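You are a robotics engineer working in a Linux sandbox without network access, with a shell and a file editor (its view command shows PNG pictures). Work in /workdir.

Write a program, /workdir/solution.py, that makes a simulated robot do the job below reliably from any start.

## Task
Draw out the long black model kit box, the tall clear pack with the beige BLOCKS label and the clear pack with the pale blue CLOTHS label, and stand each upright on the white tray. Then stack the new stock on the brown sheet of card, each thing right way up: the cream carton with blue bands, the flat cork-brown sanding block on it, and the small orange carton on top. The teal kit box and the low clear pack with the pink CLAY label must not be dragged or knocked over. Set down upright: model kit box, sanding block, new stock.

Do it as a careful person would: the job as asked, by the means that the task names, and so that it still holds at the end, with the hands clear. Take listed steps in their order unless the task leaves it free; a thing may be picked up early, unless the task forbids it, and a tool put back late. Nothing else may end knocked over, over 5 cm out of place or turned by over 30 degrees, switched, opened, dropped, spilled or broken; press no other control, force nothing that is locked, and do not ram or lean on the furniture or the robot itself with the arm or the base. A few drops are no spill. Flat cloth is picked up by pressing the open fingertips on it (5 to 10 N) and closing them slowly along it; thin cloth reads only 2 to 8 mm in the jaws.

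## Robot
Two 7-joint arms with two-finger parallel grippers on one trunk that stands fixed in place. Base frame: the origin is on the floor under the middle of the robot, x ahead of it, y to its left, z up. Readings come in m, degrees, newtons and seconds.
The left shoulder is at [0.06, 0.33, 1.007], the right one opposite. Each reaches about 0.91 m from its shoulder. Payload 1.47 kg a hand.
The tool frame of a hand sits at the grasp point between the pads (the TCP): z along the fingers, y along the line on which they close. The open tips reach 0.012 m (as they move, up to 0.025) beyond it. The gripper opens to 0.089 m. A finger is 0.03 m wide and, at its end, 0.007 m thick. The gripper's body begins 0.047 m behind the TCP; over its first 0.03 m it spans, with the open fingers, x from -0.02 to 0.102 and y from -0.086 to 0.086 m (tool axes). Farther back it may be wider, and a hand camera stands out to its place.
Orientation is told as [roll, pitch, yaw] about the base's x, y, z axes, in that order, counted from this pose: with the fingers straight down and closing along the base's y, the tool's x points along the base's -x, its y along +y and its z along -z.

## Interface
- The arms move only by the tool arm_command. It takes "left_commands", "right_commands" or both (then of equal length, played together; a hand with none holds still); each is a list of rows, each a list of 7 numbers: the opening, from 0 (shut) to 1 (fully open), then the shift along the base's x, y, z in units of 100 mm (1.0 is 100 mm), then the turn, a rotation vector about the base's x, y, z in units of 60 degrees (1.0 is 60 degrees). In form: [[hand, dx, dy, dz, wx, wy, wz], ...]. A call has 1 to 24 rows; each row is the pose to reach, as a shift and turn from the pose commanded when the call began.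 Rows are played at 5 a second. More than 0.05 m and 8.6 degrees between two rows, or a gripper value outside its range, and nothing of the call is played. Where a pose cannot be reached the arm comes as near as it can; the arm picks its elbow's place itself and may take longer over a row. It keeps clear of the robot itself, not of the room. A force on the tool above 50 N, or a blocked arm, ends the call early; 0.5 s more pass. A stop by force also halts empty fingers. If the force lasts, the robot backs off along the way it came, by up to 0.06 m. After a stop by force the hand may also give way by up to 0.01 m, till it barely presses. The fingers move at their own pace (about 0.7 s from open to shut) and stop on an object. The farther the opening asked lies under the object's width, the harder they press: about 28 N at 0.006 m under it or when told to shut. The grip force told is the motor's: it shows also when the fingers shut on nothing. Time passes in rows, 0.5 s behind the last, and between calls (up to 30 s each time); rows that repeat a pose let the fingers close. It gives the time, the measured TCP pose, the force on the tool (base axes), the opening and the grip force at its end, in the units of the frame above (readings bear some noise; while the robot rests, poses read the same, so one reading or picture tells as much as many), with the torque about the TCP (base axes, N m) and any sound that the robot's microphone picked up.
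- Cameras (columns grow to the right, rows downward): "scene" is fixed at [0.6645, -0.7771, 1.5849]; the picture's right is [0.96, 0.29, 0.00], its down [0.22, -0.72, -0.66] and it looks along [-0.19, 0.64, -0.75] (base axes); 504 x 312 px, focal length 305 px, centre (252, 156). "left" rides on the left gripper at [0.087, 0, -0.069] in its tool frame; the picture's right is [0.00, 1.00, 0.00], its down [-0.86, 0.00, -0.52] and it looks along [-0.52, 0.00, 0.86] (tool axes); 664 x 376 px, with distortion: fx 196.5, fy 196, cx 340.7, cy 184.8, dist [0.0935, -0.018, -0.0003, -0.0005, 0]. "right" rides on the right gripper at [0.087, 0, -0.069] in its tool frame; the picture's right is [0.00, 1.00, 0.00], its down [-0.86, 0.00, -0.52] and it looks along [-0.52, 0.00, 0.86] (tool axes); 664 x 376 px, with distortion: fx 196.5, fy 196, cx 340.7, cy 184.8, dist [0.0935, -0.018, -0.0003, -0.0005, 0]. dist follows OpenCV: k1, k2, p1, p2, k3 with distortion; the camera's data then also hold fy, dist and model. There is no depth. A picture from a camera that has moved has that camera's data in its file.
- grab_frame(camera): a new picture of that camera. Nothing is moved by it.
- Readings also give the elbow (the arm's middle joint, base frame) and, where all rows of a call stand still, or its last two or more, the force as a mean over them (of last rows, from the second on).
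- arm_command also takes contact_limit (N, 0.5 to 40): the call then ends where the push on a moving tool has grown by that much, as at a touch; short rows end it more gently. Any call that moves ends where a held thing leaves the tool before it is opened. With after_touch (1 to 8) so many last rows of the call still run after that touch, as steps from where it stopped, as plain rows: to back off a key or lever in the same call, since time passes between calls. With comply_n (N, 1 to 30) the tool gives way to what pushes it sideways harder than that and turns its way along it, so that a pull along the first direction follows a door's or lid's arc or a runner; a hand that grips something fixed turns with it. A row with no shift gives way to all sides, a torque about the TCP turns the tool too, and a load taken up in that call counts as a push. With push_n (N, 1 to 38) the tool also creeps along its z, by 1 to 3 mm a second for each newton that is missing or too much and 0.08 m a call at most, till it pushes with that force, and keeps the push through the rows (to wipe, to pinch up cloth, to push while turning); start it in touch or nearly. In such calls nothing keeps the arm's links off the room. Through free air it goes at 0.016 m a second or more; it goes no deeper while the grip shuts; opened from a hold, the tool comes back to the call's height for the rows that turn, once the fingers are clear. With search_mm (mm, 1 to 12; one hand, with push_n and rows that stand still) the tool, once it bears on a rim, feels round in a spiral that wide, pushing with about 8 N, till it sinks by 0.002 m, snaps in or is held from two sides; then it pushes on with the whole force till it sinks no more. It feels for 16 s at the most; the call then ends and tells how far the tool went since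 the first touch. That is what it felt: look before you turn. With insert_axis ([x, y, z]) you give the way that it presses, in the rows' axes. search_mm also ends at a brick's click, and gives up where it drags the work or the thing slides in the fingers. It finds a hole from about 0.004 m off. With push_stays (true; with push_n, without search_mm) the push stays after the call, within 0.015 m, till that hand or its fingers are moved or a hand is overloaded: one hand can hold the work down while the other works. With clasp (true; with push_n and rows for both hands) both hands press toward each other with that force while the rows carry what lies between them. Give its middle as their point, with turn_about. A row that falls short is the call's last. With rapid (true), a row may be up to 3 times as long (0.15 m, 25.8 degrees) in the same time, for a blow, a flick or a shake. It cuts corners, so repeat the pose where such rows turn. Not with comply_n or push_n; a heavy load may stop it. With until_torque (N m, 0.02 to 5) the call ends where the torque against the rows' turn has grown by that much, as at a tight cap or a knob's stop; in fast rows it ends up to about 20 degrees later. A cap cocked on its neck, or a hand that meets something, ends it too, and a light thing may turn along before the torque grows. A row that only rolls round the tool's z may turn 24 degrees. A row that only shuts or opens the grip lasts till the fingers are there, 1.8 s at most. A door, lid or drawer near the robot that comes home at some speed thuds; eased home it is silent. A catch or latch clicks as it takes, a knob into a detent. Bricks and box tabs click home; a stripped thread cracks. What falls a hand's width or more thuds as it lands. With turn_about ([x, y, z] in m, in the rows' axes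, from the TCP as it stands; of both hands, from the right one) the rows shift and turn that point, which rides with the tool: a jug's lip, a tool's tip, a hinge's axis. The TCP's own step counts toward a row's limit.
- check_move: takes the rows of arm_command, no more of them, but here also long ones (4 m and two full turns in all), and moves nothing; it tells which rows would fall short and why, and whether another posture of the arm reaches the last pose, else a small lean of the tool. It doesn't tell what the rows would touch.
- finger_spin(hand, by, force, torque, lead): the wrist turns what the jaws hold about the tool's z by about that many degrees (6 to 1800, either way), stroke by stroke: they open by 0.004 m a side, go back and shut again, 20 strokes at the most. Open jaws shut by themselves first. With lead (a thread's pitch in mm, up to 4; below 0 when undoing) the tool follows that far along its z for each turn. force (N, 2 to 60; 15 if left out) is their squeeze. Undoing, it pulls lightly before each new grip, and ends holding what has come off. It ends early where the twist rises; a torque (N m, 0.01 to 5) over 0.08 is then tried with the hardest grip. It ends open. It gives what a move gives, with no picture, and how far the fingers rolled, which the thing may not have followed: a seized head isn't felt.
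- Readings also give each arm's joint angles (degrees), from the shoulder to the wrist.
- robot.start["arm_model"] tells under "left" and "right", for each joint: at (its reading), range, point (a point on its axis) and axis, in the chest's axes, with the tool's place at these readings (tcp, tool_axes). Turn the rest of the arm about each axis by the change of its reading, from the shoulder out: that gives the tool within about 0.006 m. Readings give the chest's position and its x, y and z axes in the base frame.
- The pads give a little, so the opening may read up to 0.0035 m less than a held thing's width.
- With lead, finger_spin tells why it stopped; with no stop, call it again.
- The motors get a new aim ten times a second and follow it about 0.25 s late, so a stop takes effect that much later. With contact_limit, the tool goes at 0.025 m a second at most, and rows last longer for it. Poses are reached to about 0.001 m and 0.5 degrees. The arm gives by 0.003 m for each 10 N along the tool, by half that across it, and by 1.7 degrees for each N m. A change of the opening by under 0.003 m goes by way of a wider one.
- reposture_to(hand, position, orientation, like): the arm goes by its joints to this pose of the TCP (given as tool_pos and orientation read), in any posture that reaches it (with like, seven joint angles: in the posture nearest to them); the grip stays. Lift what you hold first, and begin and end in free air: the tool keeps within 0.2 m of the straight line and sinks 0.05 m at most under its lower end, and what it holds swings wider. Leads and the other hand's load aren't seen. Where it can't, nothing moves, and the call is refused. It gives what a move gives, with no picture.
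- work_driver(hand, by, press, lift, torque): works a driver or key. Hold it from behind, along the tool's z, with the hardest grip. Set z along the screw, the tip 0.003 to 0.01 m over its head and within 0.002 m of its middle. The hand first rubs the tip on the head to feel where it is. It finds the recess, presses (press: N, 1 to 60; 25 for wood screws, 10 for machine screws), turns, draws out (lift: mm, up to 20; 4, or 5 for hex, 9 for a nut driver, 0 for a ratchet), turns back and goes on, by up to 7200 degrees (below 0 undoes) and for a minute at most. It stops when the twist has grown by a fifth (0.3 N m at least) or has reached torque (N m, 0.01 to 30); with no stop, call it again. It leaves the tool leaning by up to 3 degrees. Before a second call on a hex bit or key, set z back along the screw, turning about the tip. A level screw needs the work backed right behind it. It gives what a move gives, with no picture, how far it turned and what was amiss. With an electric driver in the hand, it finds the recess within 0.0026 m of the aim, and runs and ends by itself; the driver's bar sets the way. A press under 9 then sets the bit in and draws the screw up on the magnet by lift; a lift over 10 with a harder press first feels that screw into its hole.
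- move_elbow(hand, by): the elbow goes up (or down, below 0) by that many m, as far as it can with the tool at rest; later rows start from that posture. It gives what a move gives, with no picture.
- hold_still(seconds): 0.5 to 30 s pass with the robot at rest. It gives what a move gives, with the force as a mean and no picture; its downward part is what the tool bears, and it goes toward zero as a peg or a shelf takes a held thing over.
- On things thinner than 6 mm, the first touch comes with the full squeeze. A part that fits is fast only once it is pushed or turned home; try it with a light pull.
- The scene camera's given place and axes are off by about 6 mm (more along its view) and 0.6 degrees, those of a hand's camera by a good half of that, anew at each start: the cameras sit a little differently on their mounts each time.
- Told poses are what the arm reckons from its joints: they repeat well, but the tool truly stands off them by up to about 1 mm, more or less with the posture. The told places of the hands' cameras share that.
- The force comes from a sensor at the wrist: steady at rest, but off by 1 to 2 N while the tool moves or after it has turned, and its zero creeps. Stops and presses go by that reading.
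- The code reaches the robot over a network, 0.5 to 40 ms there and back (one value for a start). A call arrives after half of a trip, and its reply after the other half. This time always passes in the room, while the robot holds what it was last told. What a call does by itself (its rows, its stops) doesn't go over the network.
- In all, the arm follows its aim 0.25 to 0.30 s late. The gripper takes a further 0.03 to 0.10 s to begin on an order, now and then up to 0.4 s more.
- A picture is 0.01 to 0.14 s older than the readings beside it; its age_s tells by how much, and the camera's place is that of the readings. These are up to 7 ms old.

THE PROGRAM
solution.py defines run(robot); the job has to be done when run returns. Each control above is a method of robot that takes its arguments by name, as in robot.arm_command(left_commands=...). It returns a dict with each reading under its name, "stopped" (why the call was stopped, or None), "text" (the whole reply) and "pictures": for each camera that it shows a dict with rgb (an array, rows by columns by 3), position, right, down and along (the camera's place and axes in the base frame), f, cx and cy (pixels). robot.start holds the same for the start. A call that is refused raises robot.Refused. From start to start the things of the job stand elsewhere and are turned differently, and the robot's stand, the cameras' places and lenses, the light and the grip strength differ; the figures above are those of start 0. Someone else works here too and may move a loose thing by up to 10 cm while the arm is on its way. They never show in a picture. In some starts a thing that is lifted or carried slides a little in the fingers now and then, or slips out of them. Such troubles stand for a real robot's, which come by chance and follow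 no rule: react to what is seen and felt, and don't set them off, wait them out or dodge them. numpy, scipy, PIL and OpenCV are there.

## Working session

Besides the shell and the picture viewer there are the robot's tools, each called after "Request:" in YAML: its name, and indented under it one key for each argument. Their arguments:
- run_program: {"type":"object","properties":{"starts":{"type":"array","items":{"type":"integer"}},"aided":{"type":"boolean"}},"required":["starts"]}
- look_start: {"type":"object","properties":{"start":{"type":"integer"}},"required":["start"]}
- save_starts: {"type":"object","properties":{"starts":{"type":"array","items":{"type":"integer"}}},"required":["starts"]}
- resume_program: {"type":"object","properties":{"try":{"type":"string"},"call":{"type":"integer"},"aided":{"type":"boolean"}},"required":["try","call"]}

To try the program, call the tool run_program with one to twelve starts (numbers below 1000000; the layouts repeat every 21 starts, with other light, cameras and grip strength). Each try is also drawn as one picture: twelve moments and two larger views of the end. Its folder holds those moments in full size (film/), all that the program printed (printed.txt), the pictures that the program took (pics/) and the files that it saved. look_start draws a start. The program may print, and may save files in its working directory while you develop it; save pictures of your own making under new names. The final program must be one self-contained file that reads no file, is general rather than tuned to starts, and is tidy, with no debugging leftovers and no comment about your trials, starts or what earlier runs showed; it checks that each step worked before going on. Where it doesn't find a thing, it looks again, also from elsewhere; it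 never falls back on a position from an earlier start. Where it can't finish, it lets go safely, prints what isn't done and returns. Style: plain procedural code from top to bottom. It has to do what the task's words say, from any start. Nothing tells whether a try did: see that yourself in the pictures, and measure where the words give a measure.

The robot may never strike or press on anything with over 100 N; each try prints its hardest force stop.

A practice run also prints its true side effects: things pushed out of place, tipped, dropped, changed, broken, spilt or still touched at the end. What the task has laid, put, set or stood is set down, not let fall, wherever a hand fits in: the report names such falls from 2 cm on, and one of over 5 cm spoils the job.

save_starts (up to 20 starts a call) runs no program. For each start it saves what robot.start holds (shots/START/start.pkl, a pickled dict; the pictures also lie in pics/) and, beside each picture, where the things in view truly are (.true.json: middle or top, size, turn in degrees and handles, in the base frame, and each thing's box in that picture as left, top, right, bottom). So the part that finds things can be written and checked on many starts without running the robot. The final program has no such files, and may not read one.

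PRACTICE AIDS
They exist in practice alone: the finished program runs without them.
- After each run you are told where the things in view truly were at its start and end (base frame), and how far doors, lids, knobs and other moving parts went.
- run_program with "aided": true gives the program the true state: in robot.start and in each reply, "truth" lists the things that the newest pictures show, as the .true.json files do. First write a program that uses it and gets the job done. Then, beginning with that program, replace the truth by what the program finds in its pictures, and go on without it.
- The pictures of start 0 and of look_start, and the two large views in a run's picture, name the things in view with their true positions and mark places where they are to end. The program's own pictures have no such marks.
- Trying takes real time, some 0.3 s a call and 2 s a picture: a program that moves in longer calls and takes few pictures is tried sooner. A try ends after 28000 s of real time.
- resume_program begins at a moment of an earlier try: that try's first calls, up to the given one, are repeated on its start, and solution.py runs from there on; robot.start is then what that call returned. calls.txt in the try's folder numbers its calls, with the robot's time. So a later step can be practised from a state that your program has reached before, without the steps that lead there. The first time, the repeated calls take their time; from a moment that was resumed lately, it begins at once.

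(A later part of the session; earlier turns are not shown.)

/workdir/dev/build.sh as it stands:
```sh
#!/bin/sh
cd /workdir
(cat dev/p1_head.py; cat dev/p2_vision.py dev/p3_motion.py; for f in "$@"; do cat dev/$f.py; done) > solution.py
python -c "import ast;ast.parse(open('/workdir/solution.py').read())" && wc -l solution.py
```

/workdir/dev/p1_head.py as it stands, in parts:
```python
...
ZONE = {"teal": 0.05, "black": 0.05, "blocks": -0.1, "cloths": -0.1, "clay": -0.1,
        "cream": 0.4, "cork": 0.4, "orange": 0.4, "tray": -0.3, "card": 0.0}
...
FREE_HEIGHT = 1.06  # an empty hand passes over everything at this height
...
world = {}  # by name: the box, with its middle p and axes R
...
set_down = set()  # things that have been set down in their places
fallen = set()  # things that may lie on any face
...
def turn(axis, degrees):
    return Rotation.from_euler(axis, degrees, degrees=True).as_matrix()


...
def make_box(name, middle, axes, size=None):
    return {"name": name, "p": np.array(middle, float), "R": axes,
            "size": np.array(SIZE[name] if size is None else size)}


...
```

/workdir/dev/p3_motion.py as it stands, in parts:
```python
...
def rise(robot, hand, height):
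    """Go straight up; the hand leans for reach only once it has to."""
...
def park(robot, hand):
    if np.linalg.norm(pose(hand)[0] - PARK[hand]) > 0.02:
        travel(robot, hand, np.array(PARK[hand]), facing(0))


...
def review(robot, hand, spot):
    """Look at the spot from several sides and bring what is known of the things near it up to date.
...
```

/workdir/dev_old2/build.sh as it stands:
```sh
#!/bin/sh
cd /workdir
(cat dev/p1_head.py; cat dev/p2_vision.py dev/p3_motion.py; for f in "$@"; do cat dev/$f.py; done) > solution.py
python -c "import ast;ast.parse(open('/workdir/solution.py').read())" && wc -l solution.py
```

Request:
run_program:
  starts: [321,322,323,324,325,326,327,328,329,330,331,332]

```text
start 321: the program ran to its end; ended at 392 s after 216 calls; force stops 0; side effects: none; picture: runs/036_start321/film.png
truly, at the start (base frame, m): model kit box middle [0.52, 0.072, 0.892], turned -90.0 degrees; drying tray middle [0.56, -0.261, 0.806], turned 0.0 degrees; sanding block pack middle [0.505, 0.004, 0.859], turned -90.0 degrees; cloth pack middle [0.515, -0.056, 0.844], turned -90.0 degrees; putty box middle [0.617, 0.262, 0.838], turned 169.0 degrees; cardboard sheet middle [0.55, 0.05, 0.802], turned 0.0 degrees; sanding block middle [0.617, 0.432, 0.815], turned 35.0 degrees; sanding sponge pack middle [0.578, 0.572, 0.822], turned -98.0 degrees; model kit box middle [0.58, 0.155, 0.894], turned -90.0 degrees; clay pack middle [0.52, -0.115, 0.823], turned 0.0 degrees
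truly, at the end (base frame, m): model kit box middle [0.558, -0.326, 0.892], turned -90.0 degrees; drying tray middle [0.56, -0.261, 0.806], turned 0.0 degrees; sanding block pack middle [0.629, -0.193, 0.859], turned -90.0 degrees; cloth pack middle [0.49, -0.191, 0.844], turned -90.0 degrees; putty box middle [0.513, 0.01, 0.842], turned 180.0 degrees; cardboard sheet middle [0.55, 0.05, 0.802], turned 0.0 degrees; sanding block middle [0.515, 0.01, 0.895], turned 0.0 degrees; sanding sponge pack middle [0.513, 0.011, 0.932], turned -90.0 degrees; model kit box middle [0.58, 0.155, 0.894], turned -90.0 degrees; clay pack middle [0.52, -0.119, 0.823], turned 0.0 degrees; support raft middle [0.45, -0.5, 0.812], turned -90.0 degrees; printed hull middle [0.55, -0.55, 0.815], turned -90.0 degrees
truly, parts that move: curing chamber door turns from 0 (shut) to 115 (open) degrees: 0 at the start, 0 to 0 on the way, 0 at the end
Looking again: the BLOCKS pack slipped out of the fingers
Looking again: the cream carton slipped out of the fingers
Looking again: the sanding block slipped out of the fingers
The job is done.

start 322: the program ran to its end; ended at 295 s after 157 calls; force stops 0; side effects: none; picture: runs/036_start322/film.png
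truly, at the start (base frame, m): model kit box middle [0.57, -0.028, 0.892], turned -90.0 degrees; drying tray middle [0.61, -0.361, 0.806], turned 0.0 degrees; sanding block pack middle [0.692, -0.155, 0.859], turned -134.0 degrees; cloth pack middle [0.565, -0.156, 0.844], turned -90.0 degrees; putty box middle [0.48, 0.214, 0.838], turned 87.0 degrees; cardboard sheet middle [0.6, -0.05, 0.802], turned 0.0 degrees; sanding block middle [0.618, 0.207, 0.815], turned 167.0 degrees; sanding sponge pack middle [0.564, 0.465, 0.822], turned 70.0 degrees; model kit box middle [0.63, 0.055, 0.894], turned -90.0 degrees; clay pack middle [0.57, -0.216, 0.823], turned 0.0 degrees; turret print middle [0.84, -0.018, 0.921], turned -90.0 degrees; printed cockpit middle [0.82, 0.16, 0.814], turned -70.0 degrees
truly, at the end (base frame, m): model kit box middle [0.609, -0.423, 0.892], turned -90.0 degrees; drying tray middle [0.61, -0.361, 0.806], turned 0.0 degrees; sanding block pack middle [0.681, -0.289, 0.859], turned -90.0 degrees; cloth pack middle [0.54, -0.288, 0.844], turned -90.0 degrees; putty box middle [0.565, -0.087, 0.842], turned 0.0 degrees; cardboard sheet middle [0.6, -0.05, 0.802], turned 0.0 degrees; sanding block middle [0.565, -0.089, 0.895], turned -180.0 degrees; sanding sponge pack middle [0.566, -0.089, 0.932], turned 90.0 degrees; model kit box middle [0.63, 0.055, 0.894], turned -90.0 degrees; clay pack middle [0.57, -0.216, 0.823], turned 0.0 degrees; support raft middle [0.5, -0.6, 0.812], turned -90.0 degrees; printed hull middle [0.6, -0.65, 0.815], turned -90.0 degrees
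truly, parts that move: curing chamber door turns from 0 (shut) to 115 (open) degrees: 0 at the start, 0 to 0 on the way, 0 at the end; kitchen scale tare button slides from 0 (shut) to 2 (open) mm: -0 at the start, -0 to -0 on the way, -0 at the end
The job is done.

start 323: the program ran to its end; ended at 352 s after 200 calls; force stops 0; side effects: none; picture: runs/036_start323/film.png
truly, at the start (base frame, m): model kit box middle [0.47, -0.028, 0.892], turned -90.0 degrees; drying tray middle [0.51, -0.361, 0.806], turned 0.0 degrees; sanding block pack middle [0.455, -0.096, 0.859], turned -90.0 degrees; cloth pack middle [0.465, -0.156, 0.844], turned -90.0 degrees; putty box middle [0.377, 0.21, 0.838], turned -95.0 degrees; cardboard sheet middle [0.5, -0.05, 0.802], turned 0.0 degrees; sanding block middle [0.554, 0.189, 0.815], turned -10.0 degrees; sanding sponge pack middle [0.432, 0.406, 0.822], turned 25.0 degrees; model kit box middle [0.53, 0.055, 0.894], turned -90.0 degrees; clay pack middle [0.47, -0.215, 0.823], turned 0.0 degrees; printed cockpit middle [0.72, 0.16, 0.814], turned -70.0 degrees; turret print middle [0.74, -0.018, 0.921], turned -90.0 degrees; steel parts tray middle [0.72, 0.2, 0.81], turned -88.0 degrees; printed turret middle [0.72, 0.24, 0.817], turned -70.0 degrees; loaded build plate middle [0.74, -0.05, 0.856], turned -90.0 degrees; cockpit print middle [0.74, -0.08, 0.918], turned -90.0 degrees
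truly, at the end (base frame, m): model kit box middle [0.509, -0.425, 0.892], turned -90.0 degrees; drying tray middle [0.51, -0.361, 0.806], turned 0.0 degrees; sanding block pack middle [0.58, -0.29, 0.859], turned -90.0 degrees; cloth pack middle [0.44, -0.29, 0.844], turned -89.0 degrees; putty box middle [0.466, -0.088, 0.842], turned 180.0 degrees; cardboard sheet middle [0.5, -0.05, 0.802], turned 0.0 degrees; sanding block middle [0.465, -0.088, 0.895], turned 0.0 degrees; sanding sponge pack middle [0.466, -0.088, 0.932], turned 90.0 degrees; model kit box middle [0.53, 0.055, 0.894], turned -90.0 degrees; clay pack middle [0.47, -0.215, 0.823], turned 0.0 degrees; support raft middle [0.4, -0.6, 0.812], turned -90.0 degrees; printed hull middle [0.5, -0.65, 0.815], turned -90.0 degrees; printed cockpit middle [0.67, 0.42, 0.812], turned -90.0 degrees; printed collar middle [0.67, 0.51, 0.813], turned -50.0 degrees
truly, parts that move: curing chamber door turns from 0 (shut) to 115 (open) degrees: 0 at the start, 0 to 0 on the way, 0 at the end
Looking again: the CLOTHS pack slipped out of the fingers
Looking again: the sanding block slipped out of the fingers
Looking again: the sanding block is not where it was
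The job is done.

start 324: the program ran to its end; ended at 300 s after 162 calls; force stops 0; side effects: none; picture: runs/036_start324/film.png
truly, at the start (base frame, m): model kit box middle [0.52, -0.028, 0.892], turned -90.0 degrees; drying tray middle [0.56, -0.361, 0.806], turned 0.0 degrees; sanding block pack middle [0.505, -0.096, 0.859], turned -90.0 degrees; cloth pack middle [0.515, -0.156, 0.844], turned -90.0 degrees; putty box middle [0.461, 0.197, 0.838], turned -40.0 degrees; cardboard sheet middle [0.55, -0.05, 0.802], turned 0.0 degrees; sanding block middle [0.628, 0.191, 0.815], turned 98.0 degrees; sanding sponge pack middle [0.514, 0.403, 0.822], turned 123.0 degrees; model kit box middle [0.58, 0.055, 0.894], turned -90.0 degrees; clay pack middle [0.52, -0.215, 0.823], turned 0.0 degrees
truly, at the end (base frame, m): model kit box middle [0.56, -0.425, 0.892], turned -90.0 degrees; drying tray middle [0.56, -0.361, 0.806], turned 0.0 degrees; sanding block pack middle [0.63, -0.29, 0.859], turned -90.0 degrees; cloth pack middle [0.49, -0.29, 0.844], turned -90.0 degrees; putty box middle [0.517, -0.087, 0.842], turned 0.0 degrees; cardboard sheet middle [0.55, -0.05, 0.802], turned 0.0 degrees; sanding block middle [0.515, -0.088, 0.895], turned 0.0 degrees; sanding sponge pack middle [0.515, -0.088, 0.932], turned 90.0 degrees; model kit box middle [0.58, 0.055, 0.894], turned -90.0 degrees; clay pack middle [0.52, -0.215, 0.823], turned 0.0 degrees; support raft middle [0.45, -0.6, 0.812], turned -90.0 degrees; printed hull middle [0.55, -0.65, 0.815], turned -90.0 degrees
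truly, parts that move: curing chamber door turns from 0 (shut) to 115 (open) degrees: 0 at the start, 0 to 0 on the way, 0 at the end; kitchen scale tare button slides from 0 (shut) to 2 (open) mm: -0 at the start, -0 to -0 on the way, -0 at the end
Looking again: the cream carton is not seen clearly
The job is done.

start 325: the program ran to its end; ended at 393 s after 225 calls; force stops 0; side effects: none; picture: runs/036_start325/film.png
truly, at the start (base frame, m): model kit box middle [0.47, 0.022, 0.892], turned -90.0 degrees; drying tray middle [0.51, -0.311, 0.806], turned 0.0 degrees; sanding block pack middle [0.455, -0.046, 0.859], turned -90.0 degrees; cloth pack middle [0.465, -0.106, 0.844], turned -90.0 degrees; putty box middle [0.437, 0.28, 0.838], turned -58.0 degrees; cardboard sheet middle [0.5, 0.0, 0.802], turned 0.0 degrees; sanding block middle [0.558, 0.241, 0.815], turned -84.0 degrees; sanding sponge pack middle [0.463, 0.434, 0.822], turned -33.0 degrees; model kit box middle [0.53, 0.105, 0.894], turned -90.0 degrees; clay pack middle [0.47, -0.165, 0.823], turned 0.0 degrees; cockpit print middle [0.74, -0.03, 0.918], turned -90.0 degrees; turret print middle [0.74, 0.032, 0.921], turned -90.0 degrees; loaded build plate middle [0.74, 0.0, 0.856], turned -90.0 degrees
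truly, at the end (base frame, m): model kit box middle [0.509, -0.375, 0.892], turned -90.0 degrees; drying tray middle [0.51, -0.311, 0.806], turned 0.0 degrees; sanding block pack middle [0.58, -0.242, 0.859], turned -91.0 degrees; cloth pack middle [0.44, -0.24, 0.844], turned -90.0 degrees; putty box middle [0.468, -0.037, 0.842], turned 0.0 degrees; cardboard sheet middle [0.5, 0.0, 0.802], turned 0.0 degrees; sanding block middle [0.467, -0.038, 0.895], turned 0.0 degrees; sanding sponge pack middle [0.465, -0.038, 0.932], turned -91.0 degrees; model kit box middle [0.53, 0.105, 0.894], turned -90.0 degrees; clay pack middle [0.47, -0.165, 0.823], turned 0.0 degrees; support raft middle [0.4, -0.55, 0.812], turned -90.0 degrees; printed hull middle [0.5, -0.6, 0.815], turned -90.0 degrees; printed cockpit middle [0.67, 0.47, 0.812], turned -90.0 degrees; masking tape middle [0.64, -0.575, 0.809], turned -90.0 degrees
truly, parts that move: curing chamber door turns from 0 (shut) to 115 (open) degrees: 0 at the start, 0 to 0 on the way, 0 at the end
Looking again: the sanding block is not where it was
Looking again: the fingers met something on their way round the sanding block
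Looking again: the orange carton slipped out of the fingers
Looking again: the orange carton slipped out of the fingers
The job is done.

start 326: the program ran to its end; ended at 293 s after 156 calls; force stops 0; side effects: none; picture: runs/036_start326/film.png
truly, at the start (base frame, m): model kit box middle [0.57, -0.028, 0.892], turned -90.0 degrees; drying tray middle [0.61, -0.361, 0.806], turned 0.0 degrees; sanding block pack middle [0.555, -0.096, 0.859], turned -90.0 degrees; cloth pack middle [0.565, -0.156, 0.844], turned -90.0 degrees; putty box middle [0.537, 0.184, 0.838], turned 11.0 degrees; cardboard sheet middle [0.6, -0.05, 0.802], turned 0.0 degrees; sanding block middle [0.684, 0.274, 0.815], turned 67.0 degrees; sanding sponge pack middle [0.59, 0.469, 0.822], turned 121.0 degrees; model kit box middle [0.63, 0.055, 0.894], turned -90.0 degrees; clay pack middle [0.57, -0.215, 0.823], turned 0.0 degrees; cockpit print middle [0.84, -0.08, 0.918], turned -90.0 degrees; turret print middle [0.84, -0.018, 0.921], turned -90.0 degrees; loaded build plate middle [0.84, -0.05, 0.856], turned -90.0 degrees
truly, at the end (base frame, m): model kit box middle [0.608, -0.422, 0.892], turned -90.0 degrees; drying tray middle [0.61, -0.361, 0.806], turned 0.0 degrees; sanding block pack middle [0.679, -0.29, 0.859], turned -90.0 degrees; cloth pack middle [0.54, -0.286, 0.844], turned -90.0 degrees; putty box middle [0.566, -0.087, 0.842], turned 0.0 degrees; cardboard sheet middle [0.6, -0.05, 0.802], turned 0.0 degrees; sanding block middle [0.565, -0.087, 0.895], turned 1.0 degrees; sanding sponge pack middle [0.567, -0.088, 0.932], turned 90.0 degrees; model kit box middle [0.63, 0.055, 0.894], turned -90.0 degrees; clay pack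 middle [0.57, -0.215, 0.823], turned 0.0 degrees; support raft middle [0.5, -0.6, 0.812], turned -90.0 degrees; printed hull middle [0.6, -0.65, 0.815], turned -90.0 degrees
truly, parts that move: curing chamber door turns from 0 (shut) to 115 (open) degrees: 0 at the start, 0 to 0 on the way, 0 at the end
The job is done.

start 327: the program ran to its end; ended at 218 s after 95 calls; force stops 0; side effects: block pack was dropped, not set down; sanding block pack was let fall 8 cm into its place; picture: runs/036_start327/film.png
truly, at the start (base frame, m): model kit box middle [0.52, 0.022, 0.892], turned -90.0 degrees; drying tray middle [0.56, -0.311, 0.806], turned 0.0 degrees; sanding block pack middle [0.505, -0.046, 0.859], turned -90.0 degrees; cloth pack middle [0.515, -0.106, 0.844], turned -90.0 degrees; putty box middle [0.492, 0.284, 0.838], turned 175.0 degrees; cardboard sheet middle [0.55, 0.0, 0.802], turned 0.0 degrees; sanding block middle [0.624, 0.375, 0.815], turned 125.0 degrees; sanding sponge pack middle [0.504, 0.447, 0.822], turned 37.0 degrees; model kit box middle [0.58, 0.105, 0.894], turned -90.0 degrees; clay pack middle [0.52, -0.165, 0.823], turned 0.0 degrees; cockpit print middle [0.79, -0.03, 0.918], turned -90.0 degrees; loaded build plate middle [0.79, 0.0, 0.856], turned -90.0 degrees; turret print middle [0.79, 0.032, 0.921], turned -90.0 degrees; support raft middle [0.45, -0.55, 0.812], turned -90.0 degrees
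truly, at the end (base frame, m): model kit box middle [0.56, -0.376, 0.892], turned -90.0 degrees; drying tray middle [0.56, -0.311, 0.806], turned 0.0 degrees; sanding block pack middle [0.498, 0.002, 0.865], turned -104.0 degrees; cloth pack middle [0.515, -0.106, 0.844], turned -90.0 degrees; putty box middle [0.492, 0.284, 0.838], turned 175.0 degrees; cardboard sheet middle [0.55, 0.0, 0.802], turned 0.0 degrees; sanding block middle [0.624, 0.375, 0.815], turned 125.0 degrees; sanding sponge pack middle [0.504, 0.447, 0.822], turned 37.0 degrees; model kit box middle [0.58, 0.105, 0.894], turned -90.0 degrees; clay pack middle [0.52, -0.165, 0.823], turned 0.0 degrees; support raft middle [0.45, -0.55, 0.812], turned -90.0 degrees; printed hull middle [0.55, -0.6, 0.815], turned -90.0 degrees
truly, parts that move: curing chamber door turns from 0 (shut) to 115 (open) degrees: 0 at the start, 0 to 0 on the way, 0 at the end; kitchen scale tare button slides from 0 (shut) to 2 (open) mm: -0 at the start, -0 to -0 on the way, -0 at the end
Looking again: the BLOCKS pack slipped out of the fingers
Not found: the BLOCKS pack
Not done: the BLOCKS pack on the tray; the CLOTHS pack on the tray; the cream carton on the card; the sanding block on the cream carton; the orange carton on the sanding block

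start 328: the program ran to its end; ended at 313 s after 170 calls; force stops 0; side effects: none; picture: runs/036_start328/film.png
truly, at the start (base frame, m): model kit box middle [0.47, -0.028, 0.892], turned -90.0 degrees; drying tray middle [0.51, -0.361, 0.806], turned 0.0 degrees; sanding block pack middle [0.455, -0.096, 0.859], turned -90.0 degrees; cloth pack middle [0.465, -0.156, 0.844], turned -90.0 degrees; putty box middle [0.399, 0.196, 0.838], turned -102.0 degrees; cardboard sheet middle [0.5, -0.05, 0.802], turned 0.0 degrees; sanding block middle [0.57, 0.283, 0.815], turned 3.0 degrees; sanding sponge pack middle [0.42, 0.499, 0.822], turned -136.0 degrees; model kit box middle [0.53, 0.055, 0.894], turned -90.0 degrees; clay pack middle [0.47, -0.215, 0.823], turned 0.0 degrees; printed turret middle [0.72, 0.24, 0.817], turned -70.0 degrees; printed cockpit middle [0.72, 0.16, 0.814], turned -70.0 degrees; steel parts tray middle [0.72, 0.2, 0.81], turned -88.0 degrees; turret print middle [0.74, -0.018, 0.921], turned -90.0 degrees; printed cockpit middle [0.67, 0.42, 0.812], turned -90.0 degrees; loaded build plate middle [0.74, -0.05, 0.856], turned -90.0 degrees
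truly, at the end (base frame, m): model kit box middle [0.509, -0.425, 0.892], turned -90.0 degrees; drying tray middle [0.51, -0.361, 0.806], turned 0.0 degrees; sanding block pack middle [0.58, -0.291, 0.859], turned -90.0 degrees; cloth pack middle [0.44, -0.291, 0.844], turned -90.0 degrees; putty box middle [0.465, -0.091, 0.842], turned 180.0 degrees; cardboard sheet middle [0.5, -0.05, 0.802], turned 0.0 degrees; sanding block middle [0.463, -0.091, 0.895], turned 0.0 degrees; sanding sponge pack middle [0.461, -0.09, 0.932], turned -90.0 degrees; model kit box middle [0.53, 0.055, 0.894], turned -90.0 degrees; clay pack middle [0.47, -0.215, 0.823], turned 0.0 degrees; support raft middle [0.4, -0.6, 0.812], turned -90.0 degrees; printed hull middle [0.5, -0.65, 0.815], turned -90.0 degrees; printed cockpit middle [0.67, 0.42, 0.812], turned -90.0 degrees; printed collar middle [0.67, 0.51, 0.813], turned -50.0 degrees; masking tape middle [0.64, -0.625, 0.809], turned -90.0 degrees
truly, parts that move: curing chamber door turns from 0 (shut) to 115 (open) degrees: 0 at the start, 0 to 0 on the way, 0 at the end; kitchen scale tare button slides from 0 (shut) to 2 (open) mm: -0 at the start, -0 to -0 on the way, -0 at the end
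Looking again: the orange carton slipped out of the fingers
The job is done.

start 329: the program ran to its end; ended at 322 s after 169 calls; force stops 0; side effects: none; picture: runs/036_start329/film.png
truly, at the start (base frame, m): model kit box middle [0.57, 0.072, 0.892], turned -90.0 degrees; drying tray middle [0.61, -0.261, 0.806], turned 0.0 degrees; sanding block pack middle [0.555, 0.004, 0.859], turned -90.0 degrees; cloth pack middle [0.565, -0.056, 0.844], turned -90.0 degrees; putty box middle [0.525, 0.511, 0.838], turned -11.0 degrees; cardboard sheet middle [0.6, 0.05, 0.802], turned 0.0 degrees; sanding block middle [0.67, 0.256, 0.815], turned -5.0 degrees; sanding sponge pack middle [0.664, 0.627, 0.822], turned -112.0 degrees; model kit box middle [0.63, 0.155, 0.894], turned -90.0 degrees; clay pack middle [0.57, -0.115, 0.823], turned 0.0 degrees
truly, at the end (base frame, m): model kit box middle [0.609, -0.325, 0.892], turned -90.0 degrees; drying tray middle [0.61, -0.261, 0.806], turned 0.0 degrees; sanding block pack middle [0.674, -0.189, 0.859], turned -90.0 degrees; cloth pack middle [0.54, -0.19, 0.844], turned -90.0 degrees; putty box middle [0.568, 0.012, 0.842], turned 0.0 degrees; cardboard sheet middle [0.6, 0.05, 0.802], turned 0.0 degrees; sanding block middle [0.568, 0.013, 0.895], turned 0.0 degrees; sanding sponge pack middle [0.568, 0.013, 0.932], turned -90.0 degrees; model kit box middle [0.63, 0.155, 0.894], turned -90.0 degrees; clay pack middle [0.57, -0.115, 0.823], turned 0.0 degrees; support raft middle [0.5, -0.5, 0.812], turned -90.0 degrees; printed hull middle [0.6, -0.55, 0.815], turned -90.0 degrees
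truly, parts that move: curing chamber door turns from 0 (shut) to 115 (open) degrees: 0 at the start, 0 to 0 on the way, 0 at the end
The job is done.

start 330: the program ran to its end; ended at 300 s after 163 calls; force stops 0; side effects: none; picture: runs/036_start330/film.png
truly, at the start (base frame, m): model kit box middle [0.47, 0.022, 0.892], turned -90.0 degrees; drying tray middle [0.51, -0.311, 0.806], turned 0.0 degrees; sanding block pack middle [0.455, -0.046, 0.859], turned -90.0 degrees; cloth pack middle [0.465, -0.106, 0.844], turned -90.0 degrees; putty box middle [0.465, 0.392, 0.838], turned -172.0 degrees; cardboard sheet middle [0.5, 0.0, 0.802], turned 0.0 degrees; sanding block middle [0.563, 0.213, 0.815], turned -165.0 degrees; sanding sponge pack middle [0.443, 0.484, 0.822], turned 103.0 degrees; model kit box middle [0.53, 0.105, 0.894], turned -90.0 degrees; clay pack middle [0.47, -0.165, 0.823], turned 0.0 degrees; cockpit print middle [0.74, -0.03, 0.918], turned -90.0 degrees; turret print middle [0.74, 0.032, 0.921], turned -90.0 degrees; loaded build plate middle [0.74, 0.0, 0.856], turned -90.0 degrees; printed cockpit middle [0.72, 0.21, 0.814], turned -70.0 degrees; printed turret middle [0.72, 0.29, 0.817], turned -70.0 degrees; steel parts tray middle [0.72, 0.25, 0.81], turned -88.0 degrees
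truly, at the end (base frame, m): model kit box middle [0.51, -0.376, 0.892], turned -90.0 degrees; drying tray middle [0.51, -0.311, 0.806], turned 0.0 degrees; sanding block pack middle [0.581, -0.24, 0.859], turned -90.0 degrees; cloth pack middle [0.44, -0.241, 0.844], turned -90.0 degrees; putty box middle [0.464, -0.04, 0.842], turned 180.0 degrees; cardboard sheet middle [0.5, 0.0, 0.802], turned 0.0 degrees; sanding block middle [0.464, -0.039, 0.895], turned 180.0 degrees; sanding sponge pack middle [0.464, -0.04, 0.932], turned 90.0 degrees; model kit box middle [0.53, 0.105, 0.894], turned -90.0 degrees; clay pack middle [0.469, -0.169, 0.823], turned 0.0 degrees; support raft middle [0.4, -0.55, 0.812], turned -90.0 degrees; printed hull middle [0.5, -0.6, 0.815], turned -90.0 degrees; masking tape middle [0.64, -0.575, 0.809], turned -90.0 degrees
truly, parts that move: curing chamber door turns from 0 (shut) to 115 (open) degrees: 0 at the start, 0 to 0 on the way, 0 at the end; kitchen scale tare button slides from 0 (shut) to 2 (open) mm: -0 at the start, -0 to -0 on the way, -0 at the end
Looking again: the sanding block is not where it was
The job is done.

start 331: the program ran to its end; ended at 312 s after 161 calls; force stops 0; side effects: none; picture: runs/036_start331/film.png
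truly, at the start (base frame, m): model kit box middle [0.52, 0.022, 0.892], turned -90.0 degrees; drying tray middle [0.56, -0.311, 0.806], turned 0.0 degrees; sanding block pack middle [0.653, -0.095, 0.859], turned -11.0 degrees; cloth pack middle [0.472, -0.073, 0.844], turned -79.0 degrees; putty box middle [0.448, 0.354, 0.838], turned -147.0 degrees; cardboard sheet middle [0.55, 0.0, 0.802], turned 0.0 degrees; sanding block middle [0.617, 0.311, 0.815], turned -122.0 degrees; sanding sponge pack middle [0.431, 0.545, 0.822], turned 30.0 degrees; model kit box middle [0.58, 0.105, 0.894], turned -90.0 degrees; clay pack middle [0.52, -0.166, 0.823], turned 0.0 degrees
truly, at the end (base frame, m): model kit box middle [0.558, -0.373, 0.892], turned -90.0 degrees; drying tray middle [0.56, -0.311, 0.806], turned 0.0 degrees; sanding block pack middle [0.628, -0.238, 0.859], turned -89.0 degrees; cloth pack middle [0.489, -0.26, 0.844], turned 0.0 degrees; putty box middle [0.517, -0.038, 0.842], turned -180.0 degrees; cardboard sheet middle [0.55, 0.0, 0.802], turned 0.0 degrees; sanding block middle [0.516, -0.039, 0.895], turned 180.0 degrees; sanding sponge pack middle [0.515, -0.038, 0.932], turned 90.0 degrees; model kit box middle [0.58, 0.105, 0.894], turned -90.0 degrees; clay pack middle [0.52, -0.166, 0.823], turned 0.0 degrees; support raft middle [0.45, -0.55, 0.812], turned -90.0 degrees; printed hull middle [0.55, -0.6, 0.815], turned -90.0 degrees
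truly, parts that move: curing chamber door turns from 0 (shut) to 115 (open) degrees: 0 at the start, 0 to 0 on the way, 0 at the end; kitchen scale tare button slides from 0 (shut) to 2 (open) mm: -0 at the start, -0 to -0 on the way, -0 at the end
Looking again: the CLAY pack is not where it was
The job is done.

start 332: the program ran to its end; ended at 291 s after 153 calls; force stops 0; side effects: none; picture: runs/036_start332/film.png
truly, at the start (base frame, m): model kit box middle [0.52, 0.022, 0.892], turned -90.0 degrees; drying tray middle [0.56, -0.311, 0.806], turned 0.0 degrees; sanding block pack middle [0.505, -0.046, 0.859], turned -90.0 degrees; cloth pack middle [0.515, -0.106, 0.844], turned -90.0 degrees; putty box middle [0.532, 0.257, 0.838], turned 85.0 degrees; cardboard sheet middle [0.55, 0.0, 0.802], turned 0.0 degrees; sanding block middle [0.638, 0.23, 0.815], turned -67.0 degrees; sanding sponge pack middle [0.472, 0.523, 0.822], turned -59.0 degrees; model kit box middle [0.58, 0.105, 0.894], turned -90.0 degrees; clay pack middle [0.52, -0.165, 0.823], turned 0.0 degrees; printed cockpit middle [0.77, 0.21, 0.814], turned -70.0 degrees; printed turret middle [0.77, 0.29, 0.817], turned -70.0 degrees; steel parts tray middle [0.77, 0.25, 0.81], turned -88.0 degrees; turret print middle [0.79, 0.032, 0.921], turned -90.0 degrees; printed cockpit middle [0.72, 0.47, 0.812], turned -90.0 degrees; loaded build plate middle [0.79, 0.0, 0.856], turned -90.0 degrees
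truly, at the end (base frame, m): model kit box middle [0.558, -0.374, 0.892], turned -91.0 degrees; drying tray middle [0.56, -0.311, 0.806], turned 0.0 degrees; sanding block pack middle [0.629, -0.238, 0.859], turned -90.0 degrees; cloth pack middle [0.489, -0.238, 0.844], turned -90.0 degrees; putty box middle [0.514, -0.039, 0.842], turned 0.0 degrees; cardboard sheet middle [0.55, 0.0, 0.802], turned 0.0 degrees; sanding block middle [0.514, -0.039, 0.895], turned -180.0 degrees; sanding sponge pack middle [0.515, -0.039, 0.932], turned -90.0 degrees; model kit box middle [0.58, 0.105, 0.894], turned -90.0 degrees; clay pack middle [0.52, -0.165, 0.823], turned 0.0 degrees; support raft middle [0.45, -0.55, 0.812], turned -90.0 degrees; printed hull middle [0.55, -0.6, 0.815], turned -90.0 degrees
truly, parts that move: curing chamber door turns from 0 (shut) to 115 (open) degrees: 0 at the start, 0 to 0 on the way, 0 at the end
The job is done.
```

View /workdir/runs/036_start327/film.png

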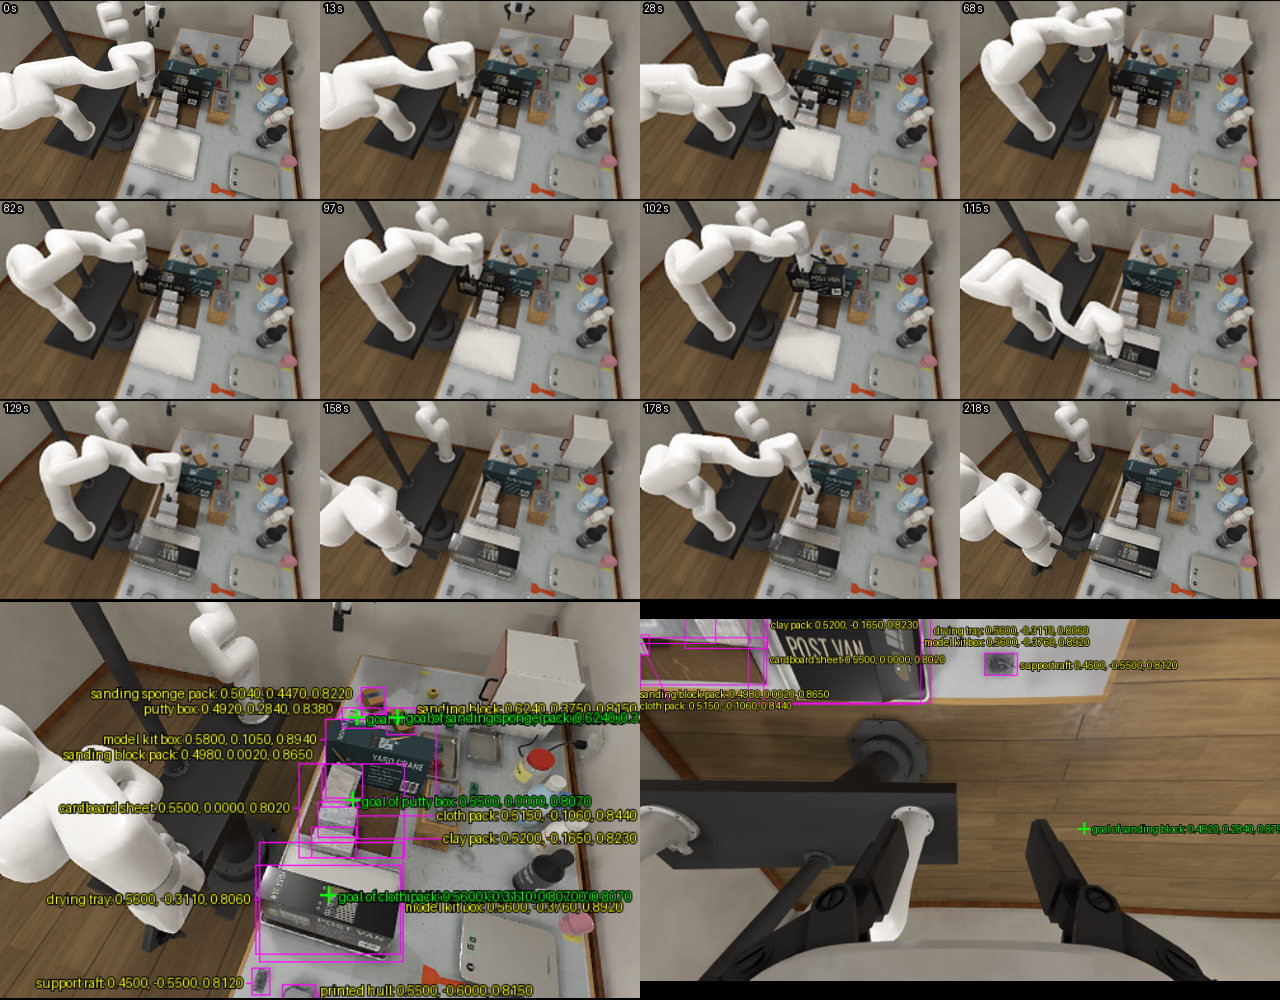

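```bash
cd /workdir && mkdir -p dev_old7 && cp dev/*.py dev/build.sh solution.py dev_old7/ && ls runs/036_start327 runs/036_start327/pics | head -80 && cut -c1-160 runs/036_start327/calls.txt | sed -n 40,75p; cat dev/spy.py; cat dev/x_resume.py
```

```text
runs/036_start327:
calls.txt
film
film.png
pics
printed.txt
solution.py

runs/036_start327/pics:
000_left.json
000_left.png
000_right.json
000_right.png
000_scene.json
000_scene.png
002_left.json
002_left.png
005_left.json
005_left.png
007_left.json
007_left.png
010_left.json
010_left.png
014_right.json
014_right.png
016_right.json
016_right.png
019_right.json
019_right.png
021_right.json
021_right.png
027_right.json
027_right.png
039_right.json
039_right.png
044_right.json
044_right.png
057_right.json
057_right.png
063_right.json
063_right.png
068_right.json
068_right.png
071_right.json
071_right.png
080_right.json
080_right.png
082_right.json
082_right.png
084_right.json
084_right.png
088_left.json
088_left.png
090_left.json
090_left.png
092_left.json
092_left.png
094_left.json
094_left.png
097_left.json
097_left.png
099_left.json
099_left.png
102_right.json
102_right.png
105_right.json
105_right.png
107_right.json
107_right.png
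109_right.json
109_right.png
111_right.json
111_right.png
113_right.json
113_right.png
40 100.5 s arm_command
41 101.8 s arm_command
42 102.9 s arm_command
43 104.4 s arm_command
44 108.6 s arm_command
45 108.6 s grab_frame
46 110.4 s arm_command
47 114.0 s arm_command
48 114.9 s arm_command
49 116.9 s arm_command
50 116.9 s grab_frame
51 118.8 s arm_command
52 121.5 s arm_command
53 122.8 s arm_command
54 122.8 s grab_frame
55 124.3 s arm_command
56 126.8 s arm_command
57 126.8 s grab_frame
58 128.8 s arm_command
59 129.7 s arm_command
60 131.2 s arm_command
61 133.7 s arm_command
62 134.6 s arm_command
63 137.1 s arm_command
64 137.1 s grab_frame
65 139.5 s arm_command
66 139.5 s grab_frame
67 141.1 s arm_command
68 141.1 s grab_frame
69 157.7 s arm_command
70 159.6 s arm_command
71 159.6 s grab_frame
72 161.2 s arm_command
73 161.2 s grab_frame
74 162.8 s arm_command
75 162.8 s grab_frame


# ================================================================ development harness
import builtins as _b, pickle as _pk, time as _tm, traceback as _tb
_log=open('log.txt','w'); _T={}; _H={}; _shots=[]; _ev=[]; _stack=[]
def _say(*a): _b.print(*a,file=_log,flush=True)
_seen=set()
def print(*a):
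    _say('##',*a); t=' '.join(map(str,a)).replace('Looking again: ','')[:60]
    if t not in _seen: _b.print(t)
    _seen.add(t)
_N={'drying tray':'tray','sanding block pack':'blocks','cloth pack':'cloths','putty box':'cream','cardboard sheet':'card','sanding block':'cork','sanding sponge pack':'orange','clay pack':'clay'}
def _absorb(r):
    for t in r.get('truth') or []:
        n=_N.get(t['name'])
        if t['name']=='model kit box': n='teal' if 'size' in t and abs(min(t['size'])-0.084)<0.003 and abs(t['size'][2]-.181)<.003 else 'black'
        if not n or 'centre' not in t: continue
        new=dict(p=np.array(t['centre']),yaw=t.get('yaw',0)+(90 if n in('black','teal','blocks','cloths','orange') else 0),tilt=t.get('tilt',0))
        if n in _T:
            d=np.linalg.norm(_T[n]['p']-new['p']); held=[h for h in load if load[h]['name']==n]
            if d>0.0015 or abs((_T[n]['yaw']-new['yaw']+180)%360-180)>1.5 or abs(_T[n]['tilt']-new['tilt'])>1.5:
                rel=''
                if held and held[0]+'_tool_pos' in r:
                    h=held[0]; R=turn('xyz',r[h+'_orientation'])@np.diag([-1,1,-1]); rel=('inhand',((new['p']-r[h+'_tool_pos'])@R*1000).round().tolist(),'est',(load[h]['p']*1000).round().tolist())
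                _say('      T',n,t['centre'],new['yaw'],new['tilt'],*rel)
                if rel and abs(rel[1][2]-_H.get(n,rel[3][2]))>5 and rel[1][2]<110: _ev.append(f"slide:{n}:{rel[1][2]-_H.get(n,rel[3][2]):.0f}")
                if rel: _H[n]=rel[1][2]
                elif not held: _H.pop(n,0)
                if not held and d>0.006: _ev.append(f"{n}~{d*1000:.0f}mm@{'/'.join(_stack[1:3])}")
        _T[n]=new
def _err(b):
    t=_T.get(b['name'])
    if t is None: return b['p'].round(3).tolist(),round(np.degrees(np.arctan2(b['R'][1,0],b['R'][0,0]))),b['R'][2].round().tolist()
    return ((b['p']-t['p'])*1000).round().astype(int).tolist(),round(float((np.degrees(np.arctan2(b['R'][1,0],b['R'][0,0]))-t['yaw']+90)%180-90),1)
class _Spy:
    def __init__(s,r): s.r=r; s.start=r.start; s.Refused=r.Refused; s.n=0; _absorb(r.start)
    def __getattr__(s,m):
        def f(**k):
            s.n+=1; r=getattr(s.r,m)(**k)
            if m=='grab_frame':
                c=k['camera']; _absorb(r)
                _shots.append(dict(tag='/'.join(_stack),n=s.n,cam=c,pic=r['pictures'][c],truth=r.get('truth'),T=dict(_T),world={n:dict(b) for n,b in world.items()},load=dict(load),mount=dict(mount),read={k:v for k,v in reading.items() if k not in('pictures','truth','text','arm_model')}))
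                _say('   ',s.n,'shot',len(_shots)-1,c)
            elif m=='arm_command':
                h='left' if 'left_commands' in k else 'right'
                _say('   ',s.n,r['t'],h[0],r[h+'_tool_pos'],r[h+'_orientation'],'F',r[h+'_ft_force'],r[h+'_ft_torque'],'g',r[h+'_finger_gap'],r[h+'_finger_force'],(r['stopped'] or '')[:75],*[(a,v) for a,v in r.items() if not a.startswith(('left_','right_','chest','stop')) and 'joints allow' not in a and a not in('text','t','truth','pictures')])
                if r.get('heard'): _ev.append(f"{r['heard']}@{s.n}")
                _absorb(r)
            else: _say('   ',s.n,m,str(r.get('text'))[:300])
            return r
        return f
def _wrap(name,after=None):
    g=globals().get(name)
    if g is None: return
    def f(*a,**k):
        lab=name+''.join(' '+x for x in a if isinstance(x,str) and x not in('left','right'))
        if not after: _say(' '*len(_stack)+lab)
        _stack.append(lab)
        try: r=g(*a,**k)
        finally: _stack.pop()
        if after: after(lab,r,a)
        return r
    globals()[name]=f
def _box(lab,r,a): _say('      V',lab,*(() if r is None else (r['name'],round(r.get('score',-1),2),*_err(r))))
def _all(lab,r,a): _say('      W',lab,*[(n,*_err(b)) for n,b in world.items()])
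for _n in('advance','grasp','draw_out','put_down','lower','release','slide_clear','search_bench','review','set_aside'): _wrap(_n)
for _n in('sought_near','search','best_shifted'): _wrap(_n,_box)
for _n in('survey','review'): _wrap(_n,_all)
_wrap('choose_grip',lambda l,r,a:_say('      G',a[1]['name'],r and (r['p'].round(3).tolist(),r['R'][:,2].round(2).tolist(),r['gap'],r['width'])))
_wrap('choose_place',lambda l,r,a:_say('      P',r['p'].round(3).tolist(),r['R'][:,0].round(2).tolist(),'load',*[((b['p']*1000).round().tolist(),b['R'][:,2].round(3).tolist()) for b in load.values()]))
_wrap('with_true_top',lambda l,r,a:(_say('      U',r['name'],r['R'][:,2].round(2).tolist(),'true tilt',_T.get(r['name'],{}).get('tilt')),_ev.append(f"{r['name']}^{np.degrees(np.arccos(np.clip(r['R'][2,2],-1,1))):.0f}/{_T.get(r['name'],{}).get('tilt')}")))
_wrap('choose_rest',lambda l,r,a:_say('      R',r['p'].round(3).tolist(),r['R'].T.round(2).tolist()))
_run=run
def run(robot):
    t=_tm.time(); s=_Spy(robot)
    try: _run(s)
    except Exception: _say(_tb.format_exc()); raise
    finally:
        _pk.dump(_shots,open('shots.pkl','wb')); _b.print('EV',*_ev,'| calls',s.n,'real',round(_tm.time()-t))

_survey=survey
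def survey(robot):
    rise(robot,'left',FREE_HEIGHT)
    ZONE.update(black=-0.3,blocks=-0.3,cloths=-0.3,cream=0.05)
    _survey(robot); set_down.update(('black','blocks','cloths','cream'))
    for n in ('tray','black','blocks','cloths'): world[n]=make_box(n,_T[n]['p'],turn('z',_T[n]['yaw']))
```

```bash
cd /workdir && python -c "
from PIL import Image
fs=['071_right','080_right','082_right','084_right','102_right','105_right']
ims=[Image.open(f'runs/036_start327/pics/{f}.png') for f in fs]
W,H=ims[0].size
o=Image.new('RGB',(W*2,H*3))
for i,m in enumerate(ims): o.paste(m,((i%2)*W,(i//2)*H))
o.save('v/s327.png')
"; cat runs/036_start327/pics/082_right.json; cat dev/dropk.py; cat dev/drop.py; cat dev/x_fall.py; cat dev/trev.py
```

```text
{"position": [0.5175, -0.0287, 1.163], "right": [0.424, -0.9056, 0.0049], "down": [-0.8821, -0.4118, 0.2286], "along": [-0.205, -0.1013, -0.9735], "f": 196.5, "cx": 340.7, "cy": 184.8, "fy": 196.0, "dist": [0.0935, -0.018, -0.0003, -0.0005, 0], "model": "radial", "age_s": 0.013}
_dropped=set(); _rng=np.random.default_rng()
_old=_Spy.__getattr__; _count={}; _when={'black':int(_rng.choice([1,2,2,3,4,4]))}
def _ga(s,m):
    f=_old(s,m)
    def g(**k):
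        if m=='arm_command':
            h='left' if 'left_commands' in k else 'right'; rows=k[h+'_commands']
            if h in load and any(t.startswith('put_down') for t in _stack):
                n=load[h]['name']; _count[n]=_count.get(n,0)+1
                if _count[n]==_when.get(n):
                    at=min(int(_rng.uniform(0.3,1)*len(rows)),len(rows)-1)
                    w=min(1,(reading[h+'_finger_gap']+0.008)/FULL_GAP)
                    k[h+'_commands']=[r if i<at else [w]+r[1:] for i,r in enumerate(rows[:at+5])]
                    r=f(**k); t=_T.get(n); _ev.append(f"DROP{_count[n]}:{n}:{t['p'].tolist()}:tilt{t['tilt']}"); return r
        return f(**k)
    return g
_Spy.__getattr__=_ga

_dropped=set(); _rng=None
_old=_Spy.__getattr__
def _ga(s,m):
    f=_old(s,m)
    def g(**k):
        global _rng,_which
        if _rng is None:
            _rng=np.random.default_rng(int(s.start['pictures']['left']['rgb'].sum())); _which=(('blocks',),('cloths',),(),())[_rng.integers(4)]+('cream','cork','orange')
        if m=='arm_command':
            h='left' if 'left_commands' in k else 'right'; rows=k[h+'_commands']
            if h in load and load[h]['name'] in _which and load[h]['name'] not in _dropped and np.hypot(*rows[-1][1:3])>0.5:
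                n=load[h]['name']; _dropped.add(n); at=int(_rng.uniform(0.15,0.9)*len(rows))
                w=min(1,(reading[h+'_finger_gap']+0.008)/FULL_GAP)
                k[h+'_commands']=[r if i<at else [w]+r[1:] for i,r in enumerate(rows[:at+5])]
                r=f(**k); t=_T.get(n); _ev.append(f"DROP:{n}:{t['p'].tolist()}:tilt{t['tilt']}"); return r
        return f(**k)
    return g
_Spy.__getattr__=_ga

def _run(robot):
    reading.update(robot.start); h='right'
    for hand in SHOULDER: opening[hand]=FULL_GAP
    park(robot,'left'); travel(robot,h,np.array([.45,-.05,1.12]),facing(0))
    _absorb(robot.r.grab_frame(camera='scene'))
    x0=_T['black']['p'][0]; R=facing(0); c0=_T['card']['p']; t0=_T['teal']['p']
    def grip(x):
        b=_T['black']; y=b['p'][1]+(x-b['p'][0])*np.radians(b['yaw']); opening[h]=FULL_GAP
        travel(robot,h,np.array([x,y,1.005]),R)
        if feel_to(robot,h,np.array([x,y,.946]),R,5): raise RuntimeError('met')
        set_gap(robot,h,.0745); set_gap(robot,h,0); return pose(h)[0]
    try:
      for d,tilt in [(.087,t) for t in (8,8,5,5,11,3,1)]:
        b=_T['black']['p']; p=grip(min(b[0]-.117,x0-.117)); s=np.array([x0-d-b[0],0,0])
        move(robot,h,p+.003*UP,R); move(robot,h,p+.003*UP+s,R,.008); move(robot,h,p+s,R); set_gap(robot,h,FULL_GAP)
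        p=grip(x0-.119); st=play(robot,h,p+.067*UP,facing(0,tilt),.025); a=_T['black']['p'][0]
        set_gap(robot,h,.085); move(robot,h,p+.15*UP,R); move(robot,h,p+.15*UP,R)
        _b.print(tilt,'slip'*bool(st),round(a-x0,3),'ends',round(_T['black']['p'][0]-x0,3),_T['black']['tilt'],'card',round(np.linalg.norm(_T['card']['p']-c0)*1000),'teal',round(np.linalg.norm(_T['teal']['p']-t0)*1000))
        if _T['black']['tilt']>3: break
    except RuntimeError as e: _b.print(str(e)[:80])
    _ev.clear()
import sys,pickle
exec(''.join(open(f'/workdir/dev/{n}.py').read() for n in('p1_head','p2_vision','p3_motion')))
run_,ids=sys.argv[1],[int(a) for a in sys.argv[2:]]
sh=pickle.load(open(f'/workdir/runs/{run_}/shots.pkl','rb'))
views=[]
for i in ids:
    s=sh[i]; reading.update(s['read']); mount.update(s['mount']); world.update(s['world']); h=s['cam']
    views.append(make_view(h,s['pic'],*pose(h),reading[h+'_finger_gap']))
T={n:make_box(n,t['p'],turn('z',t['yaw'])) for n,t in s['T'].items()}
for n in('black','blocks','cloths','clay'):
  for lab,oth in(('known',solids(n)),('true',[b for k,b in T.items() if k!=n and k not in FLAT])):
    b=fit(T[n],views,oth); print(n,lab,[round(edge_agreement(b,[v],oth),2) for v in views],round(edge_agreement(b,views,oth),2),'col',[round(colour_agreement(b,[v],oth),2) for v in views])
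cv2.imwrite('/workdir/v/rev.png',np.concatenate([cv2.resize(sh[i]['pic']['rgb'],None,fx=.75,fy=.75) for i in ids],1)[...,::-1])
```

View /workdir/v/s327.png

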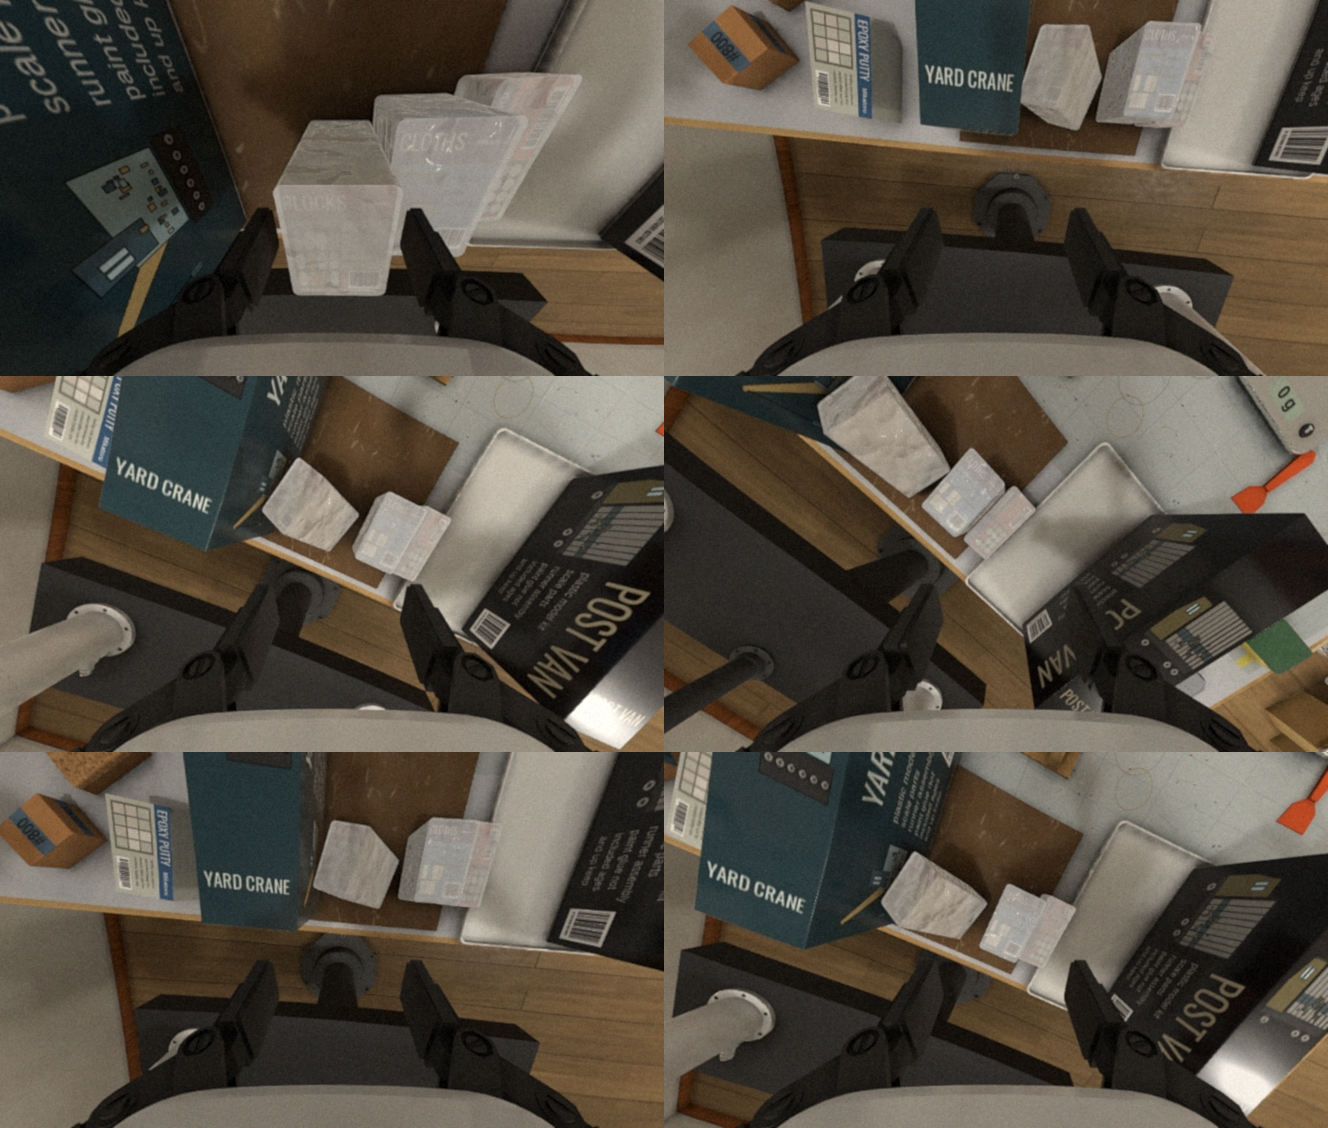

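```bash
cd /workdir && cat > dev/x_resume.py <<'EOF'

_survey=survey
def survey(robot):
    rise(robot,'right',FREE_HEIGHT); park(robot,'right')
    ZONE.update(black=-0.3)
    _survey(robot); set_down.update(('black',)); fallen.add('blocks'); world.pop('blocks',None)
    for n in ('tray','black'): world[n]=make_box(n,_T[n]['p'],turn('z',_T[n]['yaw']))
    review(robot,'right',np.array([.505,-.04,.9]))
EOF
dev/build.sh spy; cat dev/edit.py; cut -c1-100 runs/036_start330/calls.txt | sed -n '56,100p' | tr '\n' ';' | sed 's/ s arm_command//g'
```

```text
1447 solution.py
import re
def sub(s,a,b):
    assert s.count(a)==1,(s.count(a),a); return s.replace(a,b)
def func(s,name,new):
    m=re.search(r'^def '+name+r'\(.*?(?=^\n\n(def |# ---)|\Z)',s,re.S|re.M); assert m,name
    return s[:m.start()]+new.lstrip('\n')+s[m.end():] if new else s[:m.start()]+s[m.end()+2:]
56 124.5;57 127.0;58 127.0 s grab_frame;59 128.3;60 129.2;61 130.8;62 132.7;63 135.4;64 135.4 s grab_frame;65 139.1;66 142.7;67 143.6;68 145.1;69 145.1 s grab_frame;70 147.1;71 148.8;72 150.3;73 150.3 s grab_frame;74 151.7;75 154.8;76 154.8 s grab_frame;77 156.0;78 156.9;79 158.5;80 160.6;81 162.8;82 162.8 s grab_frame;83 166.8;84 170.4;85 171.3;86 173.1;87 173.1 s grab_frame;88 175.1;89 177.4;90 178.9;91 180.4;92 180.4 s grab_frame;93 181.5;94 185.8;95 185.8 s grab_frame;96 187.9;97 188.8;98 190.2;99 192.9;100 197.3;
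```

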